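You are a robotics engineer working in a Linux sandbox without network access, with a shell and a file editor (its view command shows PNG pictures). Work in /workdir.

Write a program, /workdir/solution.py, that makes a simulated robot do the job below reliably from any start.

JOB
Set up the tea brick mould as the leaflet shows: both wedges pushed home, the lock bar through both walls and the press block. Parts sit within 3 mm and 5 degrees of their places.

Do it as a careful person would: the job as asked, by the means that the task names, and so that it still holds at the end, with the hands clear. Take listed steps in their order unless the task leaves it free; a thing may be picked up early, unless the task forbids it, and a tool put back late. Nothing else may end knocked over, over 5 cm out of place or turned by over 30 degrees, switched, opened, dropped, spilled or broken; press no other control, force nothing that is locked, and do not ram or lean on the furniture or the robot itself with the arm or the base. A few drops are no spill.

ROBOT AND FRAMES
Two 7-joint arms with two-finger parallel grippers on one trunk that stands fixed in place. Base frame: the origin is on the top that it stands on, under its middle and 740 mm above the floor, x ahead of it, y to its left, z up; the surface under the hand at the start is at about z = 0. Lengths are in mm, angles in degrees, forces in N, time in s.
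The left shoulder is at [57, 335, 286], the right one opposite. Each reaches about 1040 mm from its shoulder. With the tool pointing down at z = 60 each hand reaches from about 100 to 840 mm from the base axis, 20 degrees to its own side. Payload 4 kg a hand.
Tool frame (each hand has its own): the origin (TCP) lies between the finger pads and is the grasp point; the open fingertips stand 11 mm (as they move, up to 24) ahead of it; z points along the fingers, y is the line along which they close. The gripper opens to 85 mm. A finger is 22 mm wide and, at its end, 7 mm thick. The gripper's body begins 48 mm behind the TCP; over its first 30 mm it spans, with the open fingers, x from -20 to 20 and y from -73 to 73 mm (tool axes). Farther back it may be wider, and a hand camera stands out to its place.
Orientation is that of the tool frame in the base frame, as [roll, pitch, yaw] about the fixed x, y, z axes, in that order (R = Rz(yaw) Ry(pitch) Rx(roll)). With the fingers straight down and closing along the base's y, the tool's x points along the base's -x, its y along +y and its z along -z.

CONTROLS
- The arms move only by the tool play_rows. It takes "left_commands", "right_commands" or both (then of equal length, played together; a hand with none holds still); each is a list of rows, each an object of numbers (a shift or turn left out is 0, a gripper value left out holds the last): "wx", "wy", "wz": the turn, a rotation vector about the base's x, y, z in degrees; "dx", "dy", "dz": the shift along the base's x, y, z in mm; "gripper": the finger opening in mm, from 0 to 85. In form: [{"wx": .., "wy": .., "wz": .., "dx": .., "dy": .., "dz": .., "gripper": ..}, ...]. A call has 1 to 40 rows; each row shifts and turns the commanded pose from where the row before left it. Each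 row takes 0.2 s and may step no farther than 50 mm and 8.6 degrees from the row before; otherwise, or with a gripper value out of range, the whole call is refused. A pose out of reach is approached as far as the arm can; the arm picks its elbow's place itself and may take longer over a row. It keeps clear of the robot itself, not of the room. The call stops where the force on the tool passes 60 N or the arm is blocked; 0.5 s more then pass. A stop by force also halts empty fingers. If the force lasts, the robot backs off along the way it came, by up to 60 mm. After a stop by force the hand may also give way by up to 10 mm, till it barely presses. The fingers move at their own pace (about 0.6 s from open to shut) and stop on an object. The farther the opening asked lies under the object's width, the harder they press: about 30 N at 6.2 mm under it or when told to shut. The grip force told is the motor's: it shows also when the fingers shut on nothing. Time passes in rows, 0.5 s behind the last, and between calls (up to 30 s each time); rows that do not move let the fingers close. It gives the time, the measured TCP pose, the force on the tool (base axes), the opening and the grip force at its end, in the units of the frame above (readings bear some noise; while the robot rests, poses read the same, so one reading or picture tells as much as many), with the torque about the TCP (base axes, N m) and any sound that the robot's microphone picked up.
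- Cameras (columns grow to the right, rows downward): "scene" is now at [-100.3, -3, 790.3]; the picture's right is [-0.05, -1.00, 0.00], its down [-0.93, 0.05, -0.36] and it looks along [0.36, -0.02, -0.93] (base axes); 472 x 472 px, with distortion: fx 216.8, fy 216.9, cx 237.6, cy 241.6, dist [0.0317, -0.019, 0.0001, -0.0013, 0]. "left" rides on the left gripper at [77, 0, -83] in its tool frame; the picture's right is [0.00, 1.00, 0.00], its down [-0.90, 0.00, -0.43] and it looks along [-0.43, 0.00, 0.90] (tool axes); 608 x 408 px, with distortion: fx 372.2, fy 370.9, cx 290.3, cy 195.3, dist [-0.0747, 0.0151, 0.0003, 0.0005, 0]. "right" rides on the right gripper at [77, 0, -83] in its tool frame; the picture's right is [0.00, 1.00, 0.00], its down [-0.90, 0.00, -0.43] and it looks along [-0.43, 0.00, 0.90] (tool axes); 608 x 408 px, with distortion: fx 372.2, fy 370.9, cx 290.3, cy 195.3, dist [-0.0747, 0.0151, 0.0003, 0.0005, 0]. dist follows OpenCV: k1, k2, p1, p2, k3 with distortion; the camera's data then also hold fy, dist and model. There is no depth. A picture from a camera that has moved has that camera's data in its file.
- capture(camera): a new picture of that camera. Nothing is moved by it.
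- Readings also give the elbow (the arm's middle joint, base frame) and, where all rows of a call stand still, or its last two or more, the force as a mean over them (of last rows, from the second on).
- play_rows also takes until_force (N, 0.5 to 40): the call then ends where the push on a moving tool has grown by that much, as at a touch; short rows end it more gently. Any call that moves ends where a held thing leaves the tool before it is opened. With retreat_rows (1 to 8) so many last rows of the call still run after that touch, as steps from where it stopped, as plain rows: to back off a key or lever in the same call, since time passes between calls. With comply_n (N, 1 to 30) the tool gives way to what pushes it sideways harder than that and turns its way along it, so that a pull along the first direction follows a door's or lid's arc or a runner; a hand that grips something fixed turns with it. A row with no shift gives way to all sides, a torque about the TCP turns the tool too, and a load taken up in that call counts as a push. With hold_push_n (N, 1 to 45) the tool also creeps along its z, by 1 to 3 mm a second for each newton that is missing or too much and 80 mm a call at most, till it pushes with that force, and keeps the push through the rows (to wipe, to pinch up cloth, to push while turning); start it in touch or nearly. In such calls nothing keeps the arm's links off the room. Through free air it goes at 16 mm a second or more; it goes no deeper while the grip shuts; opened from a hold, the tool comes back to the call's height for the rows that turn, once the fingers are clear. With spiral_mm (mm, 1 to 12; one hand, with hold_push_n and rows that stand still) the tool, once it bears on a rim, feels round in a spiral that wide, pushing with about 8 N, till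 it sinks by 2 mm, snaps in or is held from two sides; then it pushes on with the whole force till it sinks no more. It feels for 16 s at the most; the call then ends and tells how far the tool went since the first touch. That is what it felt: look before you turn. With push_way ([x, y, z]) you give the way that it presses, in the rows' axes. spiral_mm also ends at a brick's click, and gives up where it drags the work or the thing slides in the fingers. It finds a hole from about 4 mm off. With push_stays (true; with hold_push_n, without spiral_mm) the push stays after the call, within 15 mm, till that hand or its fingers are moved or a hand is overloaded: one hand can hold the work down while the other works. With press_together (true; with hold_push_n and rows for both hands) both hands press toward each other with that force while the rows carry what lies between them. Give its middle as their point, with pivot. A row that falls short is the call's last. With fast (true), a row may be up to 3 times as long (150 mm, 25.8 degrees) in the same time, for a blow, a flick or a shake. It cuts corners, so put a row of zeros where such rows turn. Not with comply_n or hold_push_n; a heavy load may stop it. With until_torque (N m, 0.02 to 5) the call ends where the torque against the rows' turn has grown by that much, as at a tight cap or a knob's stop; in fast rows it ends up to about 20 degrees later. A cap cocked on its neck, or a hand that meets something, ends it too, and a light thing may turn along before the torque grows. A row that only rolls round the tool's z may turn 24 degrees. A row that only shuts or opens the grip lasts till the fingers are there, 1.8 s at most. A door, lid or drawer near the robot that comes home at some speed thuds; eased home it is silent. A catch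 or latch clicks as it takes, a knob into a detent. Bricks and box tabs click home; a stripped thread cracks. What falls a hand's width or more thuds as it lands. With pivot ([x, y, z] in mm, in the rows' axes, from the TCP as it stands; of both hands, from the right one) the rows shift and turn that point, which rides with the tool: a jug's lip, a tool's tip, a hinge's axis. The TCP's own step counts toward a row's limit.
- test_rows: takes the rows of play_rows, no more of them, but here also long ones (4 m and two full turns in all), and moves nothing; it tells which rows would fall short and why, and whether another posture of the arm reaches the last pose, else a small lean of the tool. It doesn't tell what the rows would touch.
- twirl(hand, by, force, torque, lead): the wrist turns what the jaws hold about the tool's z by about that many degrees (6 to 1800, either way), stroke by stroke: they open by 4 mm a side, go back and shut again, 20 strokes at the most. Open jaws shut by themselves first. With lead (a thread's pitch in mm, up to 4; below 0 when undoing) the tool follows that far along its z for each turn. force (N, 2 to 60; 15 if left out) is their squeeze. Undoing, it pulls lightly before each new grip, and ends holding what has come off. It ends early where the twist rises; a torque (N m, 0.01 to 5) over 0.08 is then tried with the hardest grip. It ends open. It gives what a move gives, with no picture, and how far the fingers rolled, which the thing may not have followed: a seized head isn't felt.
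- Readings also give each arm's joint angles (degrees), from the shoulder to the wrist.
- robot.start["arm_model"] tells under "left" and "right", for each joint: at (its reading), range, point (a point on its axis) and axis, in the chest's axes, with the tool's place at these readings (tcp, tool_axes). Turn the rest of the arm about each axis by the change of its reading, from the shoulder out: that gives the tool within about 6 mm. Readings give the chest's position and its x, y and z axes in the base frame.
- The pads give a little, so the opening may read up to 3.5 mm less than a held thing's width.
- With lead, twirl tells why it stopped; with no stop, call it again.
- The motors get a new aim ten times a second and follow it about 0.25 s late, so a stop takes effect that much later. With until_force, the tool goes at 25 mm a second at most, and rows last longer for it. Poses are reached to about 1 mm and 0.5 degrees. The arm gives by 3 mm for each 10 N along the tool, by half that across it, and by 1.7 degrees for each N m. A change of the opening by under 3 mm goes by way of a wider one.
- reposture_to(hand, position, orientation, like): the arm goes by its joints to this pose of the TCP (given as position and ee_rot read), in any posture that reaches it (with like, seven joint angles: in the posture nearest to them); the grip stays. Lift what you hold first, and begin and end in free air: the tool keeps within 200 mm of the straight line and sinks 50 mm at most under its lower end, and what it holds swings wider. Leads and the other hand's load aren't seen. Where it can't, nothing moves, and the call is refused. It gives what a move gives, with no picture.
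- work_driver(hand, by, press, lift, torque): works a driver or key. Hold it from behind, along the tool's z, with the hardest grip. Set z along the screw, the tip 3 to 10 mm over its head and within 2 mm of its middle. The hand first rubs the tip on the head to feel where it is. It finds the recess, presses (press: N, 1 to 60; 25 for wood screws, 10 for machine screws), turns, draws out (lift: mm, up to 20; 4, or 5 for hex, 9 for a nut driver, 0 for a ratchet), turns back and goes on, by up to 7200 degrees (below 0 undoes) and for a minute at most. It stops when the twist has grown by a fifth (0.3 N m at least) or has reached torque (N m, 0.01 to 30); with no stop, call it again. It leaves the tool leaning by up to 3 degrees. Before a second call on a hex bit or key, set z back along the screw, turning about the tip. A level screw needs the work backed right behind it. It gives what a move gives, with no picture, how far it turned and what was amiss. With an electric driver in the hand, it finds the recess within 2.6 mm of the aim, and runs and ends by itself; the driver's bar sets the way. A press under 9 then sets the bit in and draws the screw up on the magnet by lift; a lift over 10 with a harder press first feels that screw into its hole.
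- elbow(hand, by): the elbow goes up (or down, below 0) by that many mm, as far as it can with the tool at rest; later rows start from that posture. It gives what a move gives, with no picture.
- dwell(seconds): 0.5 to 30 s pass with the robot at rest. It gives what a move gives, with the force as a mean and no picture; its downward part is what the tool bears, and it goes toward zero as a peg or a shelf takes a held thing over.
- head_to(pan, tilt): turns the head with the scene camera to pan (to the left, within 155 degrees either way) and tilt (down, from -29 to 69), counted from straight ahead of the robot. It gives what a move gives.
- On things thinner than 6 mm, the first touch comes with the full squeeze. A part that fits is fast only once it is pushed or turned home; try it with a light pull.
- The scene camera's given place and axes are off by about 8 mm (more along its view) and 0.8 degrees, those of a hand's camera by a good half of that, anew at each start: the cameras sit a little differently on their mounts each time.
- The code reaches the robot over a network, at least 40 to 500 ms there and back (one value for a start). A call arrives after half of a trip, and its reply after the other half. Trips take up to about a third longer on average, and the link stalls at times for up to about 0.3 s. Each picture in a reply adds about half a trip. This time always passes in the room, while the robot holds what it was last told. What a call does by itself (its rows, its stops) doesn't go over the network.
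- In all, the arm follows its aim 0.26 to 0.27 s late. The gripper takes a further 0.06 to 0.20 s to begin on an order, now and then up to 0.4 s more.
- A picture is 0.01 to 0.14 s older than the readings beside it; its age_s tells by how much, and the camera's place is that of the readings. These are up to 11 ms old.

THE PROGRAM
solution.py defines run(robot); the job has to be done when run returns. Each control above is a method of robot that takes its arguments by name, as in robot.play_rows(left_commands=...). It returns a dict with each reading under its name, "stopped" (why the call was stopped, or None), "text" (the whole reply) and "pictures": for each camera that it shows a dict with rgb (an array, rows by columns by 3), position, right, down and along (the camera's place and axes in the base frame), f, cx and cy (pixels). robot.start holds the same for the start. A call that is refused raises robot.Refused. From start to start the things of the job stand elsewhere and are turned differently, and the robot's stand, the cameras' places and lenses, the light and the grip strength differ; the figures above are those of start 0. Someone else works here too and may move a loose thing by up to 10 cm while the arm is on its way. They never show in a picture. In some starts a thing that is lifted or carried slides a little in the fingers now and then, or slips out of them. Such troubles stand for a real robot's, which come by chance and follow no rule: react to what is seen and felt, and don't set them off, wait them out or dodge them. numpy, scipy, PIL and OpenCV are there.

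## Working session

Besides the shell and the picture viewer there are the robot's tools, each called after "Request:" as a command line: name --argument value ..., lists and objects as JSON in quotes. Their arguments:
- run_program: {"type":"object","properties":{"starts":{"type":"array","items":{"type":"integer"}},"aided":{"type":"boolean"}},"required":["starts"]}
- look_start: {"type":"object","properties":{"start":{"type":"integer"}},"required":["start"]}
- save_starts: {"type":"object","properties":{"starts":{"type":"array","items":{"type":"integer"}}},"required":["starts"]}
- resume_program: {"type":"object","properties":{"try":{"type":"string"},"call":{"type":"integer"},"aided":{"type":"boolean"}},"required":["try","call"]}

Start 0 reads:
time: 0.0
left_position: [472.8, 267.8, 305.2]
left_ee_rot: [-180.0, 0.0, -180.0]
left_wrist_force: [0.3, 0.4, -1.2]
left_moment: [0.02, 0.0, 0.01]
left_opening: 85.0
left_grip_force: 0.1
left_joint angles: [-32.4, 27.0, -62.9, 87.2, 24.2, 80.6, 148.0]
left_elbow: [213.3, 436.9, 664.0]
right_position: [448.4, -101.7, 316.4]
right_ee_rot: [180.0, 0.0, -180.0]
right_wrist_force: [-0.6, -0.4, -0.4]
right_moment: [-0.04, -0.01, 0.01]
right_opening: 85.0
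right_grip_force: 0.1
right_joint angles: [13.9, 21.5, -24.4, 80.1, 8.8, 80.3, 141.8]
right_elbow: [210.0, -299.7, 679.0]
chest position: [-0.1, -0.2, 285.8]
chest axes: [[1.0, 0.0004, 0.0], [-0.0004, 1.0, 0.0], [0.0, 0.0, 1.0]]
head pan, tilt: [-2.8, 68.8]
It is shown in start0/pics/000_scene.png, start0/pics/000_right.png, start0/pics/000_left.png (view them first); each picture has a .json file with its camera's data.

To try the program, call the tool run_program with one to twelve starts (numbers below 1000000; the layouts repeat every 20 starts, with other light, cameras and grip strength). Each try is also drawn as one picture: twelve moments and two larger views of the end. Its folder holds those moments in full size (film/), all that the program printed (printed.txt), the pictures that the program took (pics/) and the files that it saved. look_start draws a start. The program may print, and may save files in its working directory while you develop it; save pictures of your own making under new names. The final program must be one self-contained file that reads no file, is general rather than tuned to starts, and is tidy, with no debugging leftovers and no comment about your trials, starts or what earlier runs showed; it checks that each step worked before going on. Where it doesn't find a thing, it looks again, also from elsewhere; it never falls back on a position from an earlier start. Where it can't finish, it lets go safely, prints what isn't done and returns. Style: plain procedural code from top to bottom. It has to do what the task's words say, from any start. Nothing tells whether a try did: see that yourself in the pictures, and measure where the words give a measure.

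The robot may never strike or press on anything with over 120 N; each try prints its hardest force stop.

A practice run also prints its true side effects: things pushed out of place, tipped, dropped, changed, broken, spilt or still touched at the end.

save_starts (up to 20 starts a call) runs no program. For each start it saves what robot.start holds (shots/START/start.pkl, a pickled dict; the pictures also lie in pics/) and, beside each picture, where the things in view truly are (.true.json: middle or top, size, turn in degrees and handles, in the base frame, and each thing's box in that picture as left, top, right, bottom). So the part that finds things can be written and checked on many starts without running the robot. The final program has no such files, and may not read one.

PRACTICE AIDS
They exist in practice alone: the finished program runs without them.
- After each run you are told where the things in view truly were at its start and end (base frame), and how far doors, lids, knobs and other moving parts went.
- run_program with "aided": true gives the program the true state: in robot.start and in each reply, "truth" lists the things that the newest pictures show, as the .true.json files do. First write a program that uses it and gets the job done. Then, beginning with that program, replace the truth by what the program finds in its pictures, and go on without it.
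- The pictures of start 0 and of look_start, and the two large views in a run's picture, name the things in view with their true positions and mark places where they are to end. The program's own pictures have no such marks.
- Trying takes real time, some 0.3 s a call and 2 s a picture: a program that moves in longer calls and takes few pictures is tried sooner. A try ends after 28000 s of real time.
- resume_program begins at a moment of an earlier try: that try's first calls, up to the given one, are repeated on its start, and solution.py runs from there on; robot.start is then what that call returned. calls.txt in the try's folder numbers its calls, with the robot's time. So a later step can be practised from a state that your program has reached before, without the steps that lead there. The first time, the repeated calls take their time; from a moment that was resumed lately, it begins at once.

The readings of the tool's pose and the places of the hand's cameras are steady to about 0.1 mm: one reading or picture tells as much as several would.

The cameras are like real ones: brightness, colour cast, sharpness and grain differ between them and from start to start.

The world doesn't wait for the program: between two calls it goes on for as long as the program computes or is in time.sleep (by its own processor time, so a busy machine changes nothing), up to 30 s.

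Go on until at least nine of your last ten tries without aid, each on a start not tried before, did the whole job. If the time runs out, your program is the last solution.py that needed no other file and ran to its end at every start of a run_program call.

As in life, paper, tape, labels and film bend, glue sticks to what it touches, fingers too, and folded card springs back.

```bash
cd /workdir; ls -laR . | head -50; cat start0/pics/*.json
```

```text
.:
total 16
drwxr-xr-x  4 agent agent 4096 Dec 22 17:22 .
drwxr-xr-x 22 root  root  4096 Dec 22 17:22 ..
drwxr-xr-x  2 agent agent 4096 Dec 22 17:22 pics
drwxr-xr-x  3 agent agent 4096 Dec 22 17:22 start0

./pics:
total 8
drwxr-xr-x 2 agent agent 4096 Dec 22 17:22 .
drwxr-xr-x 4 agent agent 4096 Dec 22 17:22 ..

./start0:
total 12
drwxr-xr-x 3 agent agent 4096 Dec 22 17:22 .
drwxr-xr-x 4 agent agent 4096 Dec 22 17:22 ..
drwxr-xr-x 2 agent agent 4096 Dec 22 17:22 pics

./start0/pics:
total 912
drwxr-xr-x 2 agent agent   4096 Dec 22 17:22 .
drwxr-xr-x 3 agent agent   4096 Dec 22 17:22 ..
-rw-r--r-- 1 agent agent    267 Jan  1  1970 000_left.json
-rw-r--r-- 1 agent agent 313862 Jan  1  1970 000_left.png
-rw-r--r-- 1 agent agent    270 Jan  1  1970 000_right.json
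-rw-r--r-- 1 agent agent 292504 Jan  1  1970 000_right.png
-rw-r--r-- 1 agent agent    273 Jan  1  1970 000_scene.json
-rw-r--r-- 1 agent agent 301108 Jan  1  1970 000_scene.png
{"position": [396.9, 267.2, 387.9], "right": [-0.0009, 1.0, 0.0], "down": [0.9022, 0.0008, 0.4313], "along": [0.4313, 0.0004, -0.9022], "f": 372.2, "cx": 290.3, "cy": 195.3, "fy": 370.9, "dist": [-0.0747, 0.0151, 0.0003, 0.0005, 0], "model": "radial", "age_s": 0.044}{"position": [371.1, -102.3, 399.4], "right": [-0.001, 1.0, 0.0004], "down": [0.9025, 0.0007, 0.4308], "along": [0.4308, 0.0007, -0.9025], "f": 372.2, "cx": 290.3, "cy": 195.3, "fy": 370.9, "dist": [-0.0747, 0.0151, 0.0003, 0.0005, 0], "model": "radial", "age_s": 0.039}{"position": [-100.3, -3.0, 790.3], "right": [-0.0488, -0.9988, 0.0], "down": [-0.9309, 0.0455, -0.3624], "along": [0.3619, -0.0177, -0.932], "f": 216.8, "cx": 237.6, "cy": 241.6, "fy": 216.9, "dist": [0.0317, -0.019, 0.0001, -0.0013, 0], "model": "radial", "age_s": 0.044}
```

View /workdir/start0/pics/000_scene.png

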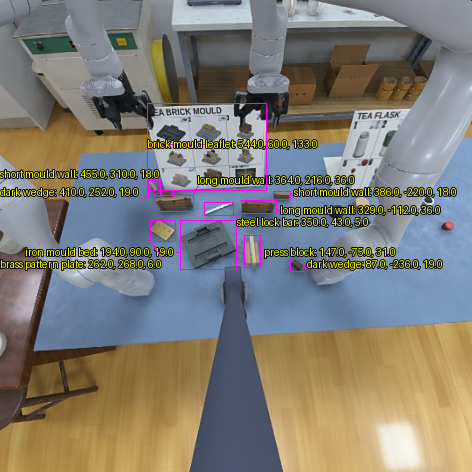

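View /workdir/start0/pics/000_right.png

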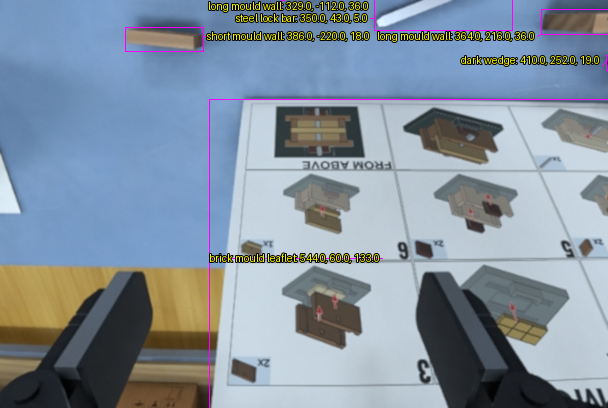

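View /workdir/start0/pics/000_left.png

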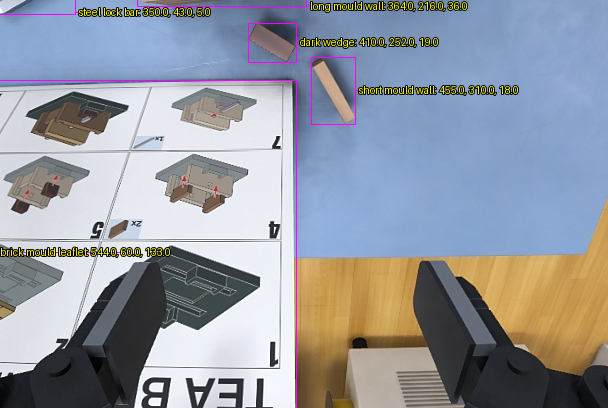

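Request:
save_starts --starts '[0,1,2,3,4,5,6,7,8,9,10,11,12,13,14,15,16,17,18,19]'

```text
shots/0: start.pkl, pics/000_scene.true.json, pics/000_right.true.json, pics/000_left.true.json
shots/1: start.pkl, pics/000_scene.true.json, pics/000_right.true.json, pics/000_left.true.json
shots/2: start.pkl, pics/000_scene.true.json, pics/000_right.true.json, pics/000_left.true.json
shots/3: start.pkl, pics/000_scene.true.json, pics/000_right.true.json, pics/000_left.true.json
shots/4: start.pkl, pics/000_scene.true.json, pics/000_right.true.json, pics/000_left.true.json
shots/5: start.pkl, pics/000_scene.true.json, pics/000_right.true.json, pics/000_left.true.json
shots/6: start.pkl, pics/000_scene.true.json, pics/000_right.true.json, pics/000_left.true.json
shots/7: start.pkl, pics/000_scene.true.json, pics/000_right.true.json, pics/000_left.true.json
shots/8: start.pkl, pics/000_scene.true.json, pics/000_right.true.json, pics/000_left.true.json
shots/9: start.pkl, pics/000_scene.true.json, pics/000_right.true.json, pics/000_left.true.json
shots/10: start.pkl, pics/000_scene.true.json, pics/000_right.true.json, pics/000_left.true.json
shots/11: start.pkl, pics/000_scene.true.json, pics/000_right.true.json, pics/000_left.true.json
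shots/12: start.pkl, pics/000_scene.true.json, pics/000_right.true.json, pics/000_left.true.json
shots/13: start.pkl, pics/000_scene.true.json, pics/000_right.true.json, pics/000_left.true.json
shots/14: start.pkl, pics/000_scene.true.json, pics/000_right.true.json, pics/000_left.true.json
shots/15: start.pkl, pics/000_scene.true.json, pics/000_right.true.json, pics/000_left.true.json
shots/16: start.pkl, pics/000_scene.true.json, pics/000_right.true.json, pics/000_left.true.json
shots/17: start.pkl, pics/000_scene.true.json, pics/000_right.true.json, pics/000_left.true.json
shots/18: start.pkl, pics/000_scene.true.json, pics/000_right.true.json, pics/000_left.true.json
shots/19: start.pkl, pics/000_scene.true.json, pics/000_right.true.json, pics/000_left.true.json
```

Request:
look_start --start 1

```text
time: 0.0
left_position: [405.5, 217.1, 319.0]
left_ee_rot: [180.0, 0.0, 180.0]
left_wrist_force: [-0.4, 0.4, -0.6]
left_moment: [-0.01, -0.01, -0.04]
left_opening: 85.1
left_grip_force: 0.1
left_joint angles: [-13.8, 10.9, -38.2, 94.7, 6.9, 76.8, 154.5]
left_elbow: [130.8, 354.8, 700.1]
right_position: [445.5, -113.6, 326.8]
right_ee_rot: [-180.0, 0.0, 180.0]
right_wrist_force: [0.6, 0.8, -1.1]
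right_moment: [-0.01, 0.01, -0.01]
right_opening: 85.2
right_grip_force: 0.0
right_joint angles: [10.2, 20.6, -27.9, 80.1, 9.6, 81.7, 142.1]
right_elbow: [205.8, -310.4, 682.7]
chest position: [0.0, -0.0, 285.6]
chest axes: [[1.0, 0.0004, 0.0], [-0.0004, 1.0, 0.0], [0.0, 0.0, 1.0]]
head pan, tilt: [-0.2, 61.9]
pictures: runs/002_start1/pics/000_scene.png, runs/002_start1/pics/000_right.png, runs/002_start1/pics/000_left.png
```

```bash
cd /workdir; ls shots/0 shots/0/pics; cat shots/0/pics/000_scene.true.json; echo; python -c "
import pickle
d=pickle.load(open('shots/0/start.pkl','rb'))
for k,v in d.items():
    if k=='pictures':
        for c,p in v.items():
            print(c,{a:(b if a!='rgb' else b.shape) for a,b in p.items()})
    else: print(k,v)
"; nproc; free -g; python -V; pip list 2>/dev/null
```

```text
shots/0:
pics
start.pkl

shots/0/pics:
000_left.json
000_left.png
000_left.true.json
000_right.json
000_right.png
000_right.true.json
000_scene.json
000_scene.png
000_scene.true.json
{"time_s": 0.0, "things": [{"name": "iron mould bed", "centre": [194.0, 90.0, 19.0], "size": [170.0, 140.0, 38.0], "yaw": 112.0, "tilt": 0, "foot_top_z": [0.0, 38.0], "box": [180, 220, 236, 269]}, {"name": "brass pattern plate", "centre": [262.0, 268.0, 6.0], "size": [83.0, 53.0, 11.0], "yaw": 53.0, "tilt": 0, "foot_top_z": [0.0, 11.0], "box": [150, 220, 175, 241]}, {"name": "long mould wall", "centre": [364.0, 216.0, 36.0], "size": [130.0, 15.0, 72.0], "yaw": -86.0, "tilt": 0, "foot_top_z": [0.0, 72.0], "box": [155, 195, 193, 211]}, {"name": "short mould wall", "centre": [455.0, 310.0, 18.0], "size": [12.0, 63.0, 36.0], "yaw": -59.0, "tilt": 0, "foot_top_z": [0.0, 36.0], "box": [148, 180, 160, 195]}, {"name": "dark wedge", "centre": [410.0, 252.0, 19.0], "size": [40.0, 16.0, 38.0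], "yaw": 59.0, "tilt": 0, "foot_top_z": [0.0, 38.0], "box": [161, 190, 172, 197]}, {"name": "long mould wall", "centre": [329.0, -112.0, 36.0], "size": [130.0, 15.0, 72.0], "yaw": -96.0, "tilt": 0, "foot_top_z": [0.0, 72.0], "box": [241, 200, 276, 213]}, {"name": "short mould wall", "centre": [386.0, -220.0, 18.0], "size": [12.0, 63.0, 36.0], "yaw": 173.0, "tilt": 0, "foot_top_z": [0.0, 36.0], "box": [273, 191, 290, 199]}, {"name": "dark wedge", "centre": [87.0, -236.0, 19.0], "size": [40.0, 16.0, 38.0], "yaw": -134.0, "tilt": 0, "foot_top_z": [0.0, 38.0], "box": [290, 259, 303, 271]}, {"name": "press block", "centre": [147.0, -75.0, 31.0], "size": [108.0, 53.0, 62.0], "yaw": -179.0, "tilt": 0, "foot_top_z": [0.0, 62.0], "box": [244, 235, 260, 267]}, {"name": "steel lock bar", "centre": [350.0, 43.0, 5.0], "size": [10.0, 130.0, 10.0], "yaw": -158.0, "tilt": 0, "foot_top_z": [0.0, 10.0], "box": [204, 202, 233, 215]}, {"name": "brick mould leaflet", "centre": [544.0, 60.0, 133.0], "size": [420.0, 193.0, 265.0], "yaw": -90.0, "tilt": 0, "foot_top_z": [0.0, 265.0], "box": [147, 103, 266, 190]}]}
stopped None
text time: 0.0
left_position: [472.8, 267.8, 305.2]
left_ee_rot: [-180.0, 0.0, -180.0]
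left_wrist_force: [0.3, 0.4, -1.2]
left_moment: [0.02, 0.0, 0.01]
left_opening: 85.0
left_grip_force: 0.1
left_joint angles: [-32.4, 27.0, -62.9, 87.2, 24.2, 80.6, 148.0]
left_elbow: [213.3, 436.9, 664.0]
right_position: [448.4, -101.7, 316.4]
right_ee_rot: [180.0, 0.0, -180.0]
right_wrist_force: [-0.6, -0.4, -0.4]
right_moment: [-0.04, -0.01, 0.01]
right_opening: 85.0
right_grip_force: 0.1
right_joint angles: [13.9, 21.5, -24.4, 80.1, 8.8, 80.3, 141.8]
right_elbow: [210.0, -299.7, 679.0]
chest position: [-0.1, -0.2, 285.8]
chest axes: [[1.0, 0.0004, 0.0], [-0.0004, 1.0, 0.0], [0.0, 0.0, 1.0]]
head pan, tilt: [-2.8, 68.8]
time 0.0
left_position [472.8, 267.8, 305.2]
left_ee_rot [-180.0, 0.0, -180.0]
left_wrist_force [0.3, 0.4, -1.2]
left_moment [0.02, 0.0, 0.01]
left_opening 85.0
left_grip_force 0.1
left_joint angles [-32.4, 27.0, -62.9, 87.2, 24.2, 80.6, 148.0]
left_elbow [213.3, 436.9, 664.0]
right_position [448.4, -101.7, 316.4]
right_ee_rot [180.0, 0.0, -180.0]
right_wrist_force [-0.6, -0.4, -0.4]
right_moment [-0.04, -0.01, 0.01]
right_opening 85.0
right_grip_force 0.1
right_joint angles [13.9, 21.5, -24.4, 80.1, 8.8, 80.3, 141.8]
right_elbow [210.0, -299.7, 679.0]
chest position [-0.1, -0.2, 285.8]
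chest axes [[1.0, 0.0004, 0.0], [-0.0004, 1.0, 0.0], [0.0, 0.0, 1.0]]
head pan, tilt [-2.8, 68.8]
scene {'position': array([-100.3,   -3. ,  790.3]), 'right': array([-0.0488, -0.9988,  0.    ]), 'down': array([-0.9309,  0.0455, -0.3624]), 'along': array([ 0.3619, -0.0177, -0.932 ]), 'f': 216.8, 'cx': 237.6, 'cy': 241.6, 'fy': 216.9, 'dist': array([ 0.0317, -0.019 ,  0.0001, -0.0013,  0.    ]), 'model': 'radial', 'age_s': 0.044, 'rgb': (472, 472, 3)}
right {'position': array([ 371.1, -102.3,  399.4]), 'right': array([-1.e-03,  1.e+00,  4.e-04]), 'down': array([9.025e-01, 7.000e-04, 4.308e-01]), 'along': array([ 4.308e-01,  7.000e-04, -9.025e-01]), 'f': 372.2, 'cx': 290.3, 'cy': 195.3, 'fy': 370.9, 'dist': array([-0.0747,  0.0151,  0.0003,  0.0005,  0.    ]), 'model': 'radial', 'age_s': 0.039, 'rgb': (408, 608, 3)}
left {'position': array([396.9, 267.2, 387.9]), 'right': array([-9.e-04,  1.e+00,  0.e+00]), 'down': array([9.022e-01, 8.000e-04, 4.313e-01]), 'along': array([ 4.313e-01,  4.000e-04, -9.022e-01]), 'f': 372.2, 'cx': 290.3, 'cy': 195.3, 'fy': 370.9, 'dist': array([-0.0747,  0.0151,  0.0003,  0.0005,  0.    ]), 'model': 'radial', 'age_s': 0.044, 'rgb': (408, 608, 3)}
arm_model {'left': {'at': [-32.42, 27.05, -62.94, 87.16, 24.23, 80.64, 148.04], 'range': [[-175.0, 175.0], [-126.0, 126.0], [-175.0, 175.0], [2.0, 145.0], [-175.0, 175.0], [-117.0, 117.0], [-175.0, 175.0]], 'point': [[60.0, 330.0, -128.3], [57.1, 334.5, 0.0], [134.5, 391.2, 187.4], [212.5, 437.3, 377.4], [384.3, 323.4, 346.1], [472.9, 268.0, 328.9], [472.9, 267.8, 161.4]], 'axis': [[0.0, 0.0, -1.0], [-0.5361, 0.8442, 0.0], [0.3838, 0.2438, 0.8906], [0.4257, 0.8092, -0.4049], [0.8374, -0.5219, -0.1625], [0.5289, 0.8487, 0.0], [0.0002, -0.0002, -1.0]], 'slides': [False, False, False, False, False, False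, False], 'tcp': [472.9, 267.8, 19.4], 'tool_axes': [[-1.0, -0.0004, -0.0002], [-0.0004, 1.0, -0.0002], [0.0002, -0.0002, -1.0]]}, 'right': {'at': [13.86, 21.54, -24.41, 80.09, 8.85, 80.25, 141.76], 'range': [[-175.0, 175.0], [-126.0, 126.0], [-175.0, 175.0], [2.0, 145.0], [-175.0, 175.0], [-117.0, 117.0], [-175.0, 175.0]], 'point': [[60.0, -330.0, -128.3], [61.3, -335.2, 0.0], [137.8, -322.9, 195.7], [209.0, -299.3, 392.4], [366.6, -167.1, 358.1], [448.4, -102.3, 340.2], [448.3, -102.1, 172.7]], 'axis': [[0.0, 0.0, 1.0], [-0.2396, 0.9709, 0.0], [-0.3564, -0.088, -0.9302], [-0.5914, 0.792, 0.1517], [-0.7739, -0.6103, 0.1692], [-0.6192, 0.7852, 0.0002], [0.0, -0.0002, 1.0]], 'slides': [False, False, False, False, False, False, False], 'tcp': [448.3, -102.1, 30.7], 'tool_axes': [[-1.0, -0.0003, 0.0], [-0.0003, 1.0, 0.0002], [0.0, 0.0002, -1.0]]}}
2
               total        used        free      shared  buff/cache   available
Mem:               3           0           3           0           0           3
Swap:              0           0           0
Python 3.13.15
```

View /workdir/runs/002_start1/pics/000_scene.png

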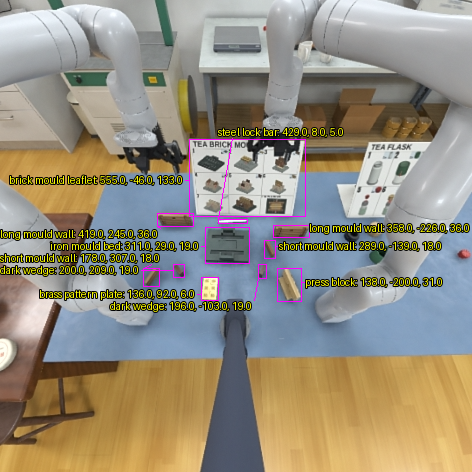

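```bash
cd /workdir; cat > dump.py <<'E'
import json,pickle,numpy as np,cv2
for s in range(20):
    t=json.load(open(f'shots/{s}/pics/000_scene.true.json'))
    d=pickle.load(open(f'shots/{s}/start.pkl','rb'))
    print(s,'head',d['head pan, tilt'],'cam',d['pictures']['scene']['position'],d['pictures']['scene']['f'],d['pictures']['scene']['rgb'].shape,'L',d['left_position'],'R',d['right_position'],'chest',d['chest position'], d['pictures']['left']['f'],d['pictures']['left']['rgb'].shape)
    for x in t['things']:
        print('   ',x['name'],x['centre'],x['size'],x['yaw'],x['tilt'],{k:v for k,v in x.items() if k not in('name','centre','size','yaw','tilt','box','foot_top_z')})
E
python dump.py | head -120
python - <<'E'
import pickle,numpy as np,cv2
for k in range(2):
    ims=[]
    for s in range(10*k,10*k+10):
        d=pickle.load(open(f'/workdir/shots/{s}/start.pkl','rb'))
        im=d['pictures']['scene']['rgb'][:,:,::-1][100:340,110:370]
        im=cv2.resize(im,None,fx=1.9,fy=1.9,interpolation=cv2.INTER_CUBIC)
        cv2.putText(im,str(s),(5,25),0,0.8,(0,0,255),2)
        ims.append(im)
    ims+= [ims[0]*0]*2
    cv2.imwrite(f'/workdir/pics/m{k}.png',np.vstack([np.hstack(ims[i*4:i*4+4]) for i in range(3)]))
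E
```

```text
0 head [-2.8, 68.8] cam [-100.3   -3.   790.3] 216.8 (472, 472, 3) L [472.8, 267.8, 305.2] R [448.4, -101.7, 316.4] chest [-0.1, -0.2, 285.8] 372.2 (408, 608, 3)
    iron mould bed [194.0, 90.0, 19.0] [170.0, 140.0, 38.0] 112.0 0 {}
    brass pattern plate [262.0, 268.0, 6.0] [83.0, 53.0, 11.0] 53.0 0 {}
    long mould wall [364.0, 216.0, 36.0] [130.0, 15.0, 72.0] -86.0 0 {}
    short mould wall [455.0, 310.0, 18.0] [12.0, 63.0, 36.0] -59.0 0 {}
    dark wedge [410.0, 252.0, 19.0] [40.0, 16.0, 38.0] 59.0 0 {}
    long mould wall [329.0, -112.0, 36.0] [130.0, 15.0, 72.0] -96.0 0 {}
    short mould wall [386.0, -220.0, 18.0] [12.0, 63.0, 36.0] 173.0 0 {}
    dark wedge [87.0, -236.0, 19.0] [40.0, 16.0, 38.0] -134.0 0 {}
    press block [147.0, -75.0, 31.0] [108.0, 53.0, 62.0] -179.0 0 {}
    steel lock bar [350.0, 43.0, 5.0] [10.0, 130.0, 10.0] -158.0 0 {}
    brick mould leaflet [544.0, 60.0, 133.0] [420.0, 193.0, 265.0] -90.0 0 {}
1 head [-0.2, 61.9] cam [-9.06e+01 -3.00e-01  7.98e+02] 218.4 (472, 472, 3) L [405.5, 217.1, 319.0] R [445.5, -113.6, 326.8] chest [0.0, -0.0, 285.6] 372.2 (408, 608, 3)
    iron mould bed [311.0, 29.0, 19.0] [170.0, 140.0, 38.0] -93.0 0 {}
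    brass pattern plate [136.0, 92.0, 6.0] [83.0, 53.0, 11.0] -2.0 0 {}
    long mould wall [419.0, 245.0, 36.0] [130.0, 15.0, 72.0] -91.0 0 {}
    short mould wall [178.0, 307.0, 18.0] [12.0, 63.0, 36.0] 63.0 0 {}
    dark wedge [200.0, 209.0, 19.0] [40.0, 16.0, 38.0] -137.0 0 {}
    long mould wall [358.0, -226.0, 36.0] [130.0, 15.0, 72.0] -90.0 0 {}
    short mould wall [289.0, -139.0, 18.0] [12.0, 63.0, 36.0] 110.0 0 {}
    dark wedge [196.0, -103.0, 19.0] [40.0, 16.0, 38.0] -26.0 0 {}
    press block [138.0, -200.0, 31.0] [108.0, 53.0, 62.0] 16.0 0 {}
    steel lock bar [429.0, 8.0, 5.0] [10.0, 130.0, 10.0] 3.0 0 {}
    brick mould leaflet [555.0, -46.0, 133.0] [420.0, 193.0, 265.0] -92.0 0 {}
2 head [-14.0, 66.6] cam [-99.1 -15.2 792.5] 224.7 (472, 472, 3) L [540.3, -56.5, 308.7] R [389.5, -491.5, 336.1] chest [-0.1, -0.2, 285.7] 372.2 (408, 608, 3)
    iron mould bed [330.0, -112.0, 19.0] [170.0, 140.0, 38.0] 107.0 0 {}
    brass pattern plate [138.0, 71.0, 6.0] [83.0, 53.0, 11.0] -93.0 0 {}
    long mould wall [357.0, 71.0, 36.0] [130.0, 15.0, 72.0] -72.0 0 {}
    short mould wall [433.0, 133.0, 18.0] [12.0, 63.0, 36.0] -74.0 0 {}
    dark wedge [280.0, 30.0, 19.0] [40.0, 16.0, 38.0] 127.0 0 {}
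    long mould wall [410.0, -328.0, 36.0] [130.0, 15.0, 72.0] -91.0 0 {}
    short mould wall [267.0, -445.0, 18.0] [12.0, 63.0, 36.0] 132.0 0 {}
    dark wedge [204.0, -328.0, 19.0] [40.0, 16.0, 38.0] 54.0 0 {}
    press block [55.0, -174.0, 31.0] [108.0, 53.0, 62.0] 31.0 0 {}
    steel lock bar [452.0, -19.0, 5.0] [10.0, 130.0, 10.0] -4.0 0 {}
    brick mould leaflet [598.0, -72.0, 133.0] [420.0, 193.0, 265.0] -88.0 0 {}
    flask collar [350.0, -585.0, 15.0] [55.0, 55.0, 29.0] -90.0 0 {}
    bamboo flask cap [375.0, -685.0, 17.0] [55.0, 55.0, 34.0] -90.0 0 {}
    grip sleeve [255.0, -665.0, 28.0] [60.0, 60.0, 56.0] -90.0 0 {}
    tea flask leaflet [539.0, -800.0, 133.0] [420.0, 193.0, 265.0] -90.0 0 {}
    glass flask [295.0, -800.0, 60.0] [59.0, 59.0, 120.0] -90.0 0 {}
3 head [33.9, 54.0] cam [-94.2  44.3 808.3] 208.5 (472, 472, 3) L [167.8, 662.3, 330.7] R [376.0, 16.2, 298.9] chest [0.2, -0.0, 285.8] 372.2 (408, 608, 3)
    iron mould bed [214.0, 427.0, 19.0] [170.0, 140.0, 38.0] -77.0 0 {}
    brass pattern plate [133.0, 651.0, 6.0] [83.0, 53.0, 11.0] 40.0 0 {}
    long mould wall [350.0, 634.0, 36.0] [130.0, 15.0, 72.0] -98.0 0 {}
    short mould wall [422.0, 506.0, 18.0] [12.0, 63.0, 36.0] -110.0 0 {}
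    dark wedge [274.0, 605.0, 19.0] [40.0, 16.0, 38.0] 166.0 0 {}
    long mould wall [283.0, 189.0, 36.0] [130.0, 15.0, 72.0] -62.0 0 {}
    short mould wall [163.0, 559.0, 18.0] [12.0, 63.0, 36.0] 71.0 0 {}
    dark wedge [430.0, 445.0, 19.0] [40.0, 16.0, 38.0] -177.0 0 {}
    press block [127.0, 139.0, 31.0] [108.0, 53.0, 62.0] -33.0 0 {}
    steel lock bar [352.0, 423.0, 5.0] [10.0, 130.0, 10.0] 12.0 0 {}
    flask collar [350.0, -85.0, 15.0] [55.0, 55.0, 29.0] -90.0 0 {}
    bamboo flask cap [375.0, -185.0, 17.0] [55.0, 55.0, 34.0] -90.0 0 {}
    grip sleeve [255.0, -165.0, 28.0] [60.0, 60.0, 56.0] -90.0 0 {}
    tea flask leaflet [539.0, -300.0, 133.0] [420.0, 193.0, 265.0] -90.0 0 {}
    glass flask [295.0, -300.0, 60.0] [59.0, 59.0, 120.0] -90.0 0 {}
4 head [1.9, 68.8] cam [-100.4    1.9  790.2] 213.6 (472, 472, 3) L [430.5, 161.7, 307.9] R [434.8, -150.6, 275.3] chest [0.1, 0.1, 285.7] 372.2 (408, 608, 3)
    iron mould bed [271.0, 20.0, 19.0] [170.0, 140.0, 38.0] 179.0 0 {}
    brass pattern plate [101.0, 115.0, 6.0] [83.0, 53.0, 11.0] -120.0 0 {}
    long mould wall [382.0, 209.0, 36.0] [130.0, 15.0, 72.0] -97.0 0 {}
    short mould wall [315.0, 276.0, 18.0] [12.0, 63.0, 36.0] -129.0 0 {}
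    dark wedge [429.0, 38.0, 19.0] [40.0, 16.0, 38.0] 99.0 0 {}
    long mould wall [371.0, -163.0, 36.0] [130.0, 15.0, 72.0] -112.0 0 {}
    short mould wall [95.0, -19.0, 18.0] [12.0, 63.0, 36.0] 161.0 0 {}
    dark wedge [285.0, -144.0, 19.0] [40.0, 16.0, 38.0] 146.0 0 {}
    press block [194.0, -261.0, 31.0] [108.0, 53.0, 62.0] -82.0 0 {}
    steel lock bar [475.0, -251.0, 5.0] [10.0, 130.0, 10.0] 159.0 0 {}
    brick mould leaflet [580.0, 55.0, 133.0] [420.0, 193.0, 265.0] -83.0 0 {}
    flask collar [350.0, -485.0, 15.0] [55.0, 55.0, 29.0] -90.0 0 {}
5 head [-21.7, 62.8] cam [-96.6 -25.1 796.8] 239.9 (472, 472, 3) L [541.5, -43.3, 319.8] R [404.3, -363.7, 319.4] chest [-0.1, 0.0, 285.8] 372.2 (408, 608, 3)
    iron mould bed [314.0, -122.0, 19.0] [170.0, 140.0, 38.0] -89.0 0 {}
    brass pattern plate [278.0, 145.0, 6.0] [83.0, 53.0, 11.0] -149.0 0 {}
    long mould wall [453.0, 68.0, 36.0] [130.0, 15.0, 72.0] -95.0 0 {}
    short mould wall [330.0, 42.0, 18.0] [12.0, 63.0, 36.0] -55.0 0 {}
    dark wedge [125.0, -12.0, 19.0] [40.0, 16.0, 38.0] 66.0 0 {}
    long mould wall [432.0, -323.0, 36.0] [130.0, 15.0, 72.0] -66.0 0 {}
    short mould wall [179.0, -210.0, 18.0] [12.0, 63.0, 36.0] -47.0 0 {}
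    dark wedge [217.0, -6.0, 19.0] [40.0, 16.0, 38.0] -161.0 0 {}
    press block [297.0, -370.0, 31.0] [108.0, 53.0, 62.0] -152.0 0 {}
    steel lock bar [431.0, -106.0, 5.0] [10.0, 130.0, 10.0] -15.0 0 {}
    brick mould leaflet [598.0, -107.0, 133.0] [420.0, 193.0, 265.0] -90.0 0 {}
    flask collar [350.0, -585.0, 15.0] [55.0, 55.0, 29.0] -90.0 0 {}
    bamboo flask cap [375.0, -685.0, 17.0] [55.0, 55.0, 34.0] -90.0 0 {}
    grip sleeve [255.0, -665.0, 28.0] [60.0, 60.0, 56.0] -90.0 0 {}
6 head [-6.4, 60.2] cam [-88.8  -8.  800. ] 243.7 (472, 472, 3) L [447.1, 107.1, 327.0] R [365.7, -279.3, 331.3] chest [-0.0, 0.0, 285.8] 372.2 (408, 608, 3)
    iron mould bed [253.0, -97.0, 19.0] [170.0, 140.0, 38.0] 9.0 0 {}
    brass pattern plate [228.0, 81.0, 6.0] [83.0, 53.0, 11.0] 166.0 0 {}
    long mould wall [408.0, 163.0, 36.0] [130.0, 15.0, 72.0] -64.0 0 {}
    short mould wall [212.0, 240.0, 18.0] [12.0, 63.0, 36.0] 97.0 0 {}
    dark wedge [325.0, 229.0, 19.0] [40.0, 16.0, 38.0] -89.0 0 {}
    long mould wall [415.0, -238.0, 36.0] [130.0, 15.0, 72.0] -121.0 0 {}
    short mould wall [324.0, -359.0, 18.0] [12.0, 63.0, 36.0] 91.0 0 {}
    dark wedge [96.0, -236.0, 19.0] [40.0, 16.0, 38.0] -172.0 0 {}
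    press block [290.0, -289.0, 31.0] [108.0, 53.0, 62.0] 7.0 0 {}
    steel lock bar [416.0, -82.0, 5.0] [10.0, 130.0, 10.0] 166.0 0 {}
    brick mould leaflet [595.0, 45.0, 133.0] [420.0, 193.0, 265.0] -91.0 0 {}
    flask collar [350.0, -535.0, 15.0] [55.0, 55.0, 29.0] -90.0 0 {}
7 head [-1.2, 68.8] cam [-100.3   -1.2  790.2] 218.2 (472, 472, 3) L [386.9, 248.9, 345.9] R [367.8, -78.6, 342.4] chest [0.0, 0.2, 285.8] 372.2 (408, 608, 3)
    iron mould bed [266.0, 76.0, 19.0] [170.0, 140.0, 38.0] -94.0 0 {}
    brass pattern plate [15.0, 127.0, 6.0] [83.0, 53.0, 11.0] 134.0 0 {}
    long mould wall [284.0, 272.0, 36.0] [130.0, 15.0, 72.0] -65.0 0 {}
    short mould wall [346.0, 215.0, 18.0] [12.0, 63.0, 36.0] 3.0 0 {}
    dark wedge [142.0, 32.0, 19.0] [40.0, 16.0, 38.0] -32.0 0 {}
    long mould wall [275.0, -126.0, 36.0] [130.0, 15.0, 72.0] -84.0 0 {}
    short mould wall [382.0, -78.0, 18.0] [12.0, 63.0, 36.0] 171.0 0 {}
    dark wedge [188.0, -159.0, 19.0] [40.0, 16.0, 38.0] -156.0 0 {}
    press block [84.0, -211.0, 31.0] [108.0, 53.0, 62.0] -98.0 0 {}
    steel lock bar [377.0, 66.0, 5.0] [10.0, 130.0, 10.0] -175.0 0 {}
    brick mould leaflet [544.0, 60.0, 133.0] [420.0, 193.0, 265.0] -90.0 0 {}
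8 head [-4.1, 60.0] cam [-88.2  -5.1 800.3] 249.7 (472, 472, 3) L [448.7, 100.5, 292.0] R [353.1, -294.8, 341.5] chest [-0.0, 0.1, 286.0] 372.2 (408, 608, 3)
    iron mould bed [199.0, -42.0, 19.0] [170.0, 140.0, 38.0] -20.0 0 {}
    brass pattern plate [197.0, 184.0, 6.0] [83.0, 53.0, 11.0] -138.0 0 {}
    long mould wall [362.0, 132.0, 36.0] [130.0, 15.0, 72.0] -61.0 0 {}
    short mould wall [289.0, 262.0, 18.0] [12.0, 63.0, 36.0] 106.0 0 {}
    dark wedge [385.0, -37.0, 19.0] [40.0, 16.0, 38.0] -7.0 0 {}
    long mould wall [366.0, -154.0, 36.0] [130.0, 15.0, 72.0] -103.0 0 {}
    short mould wall [396.0, -260.0, 18.0] [12.0, 63.0, 36.0] 82.0 0 {}
    dark wedge [171.0, -316.0, 19.0] [40.0, 16.0, 38.0] 38.0 0 {}
    press block [256.0, -229.0, 31.0] [108.0, 53.0, 62.0] -78.0 0 {}
```

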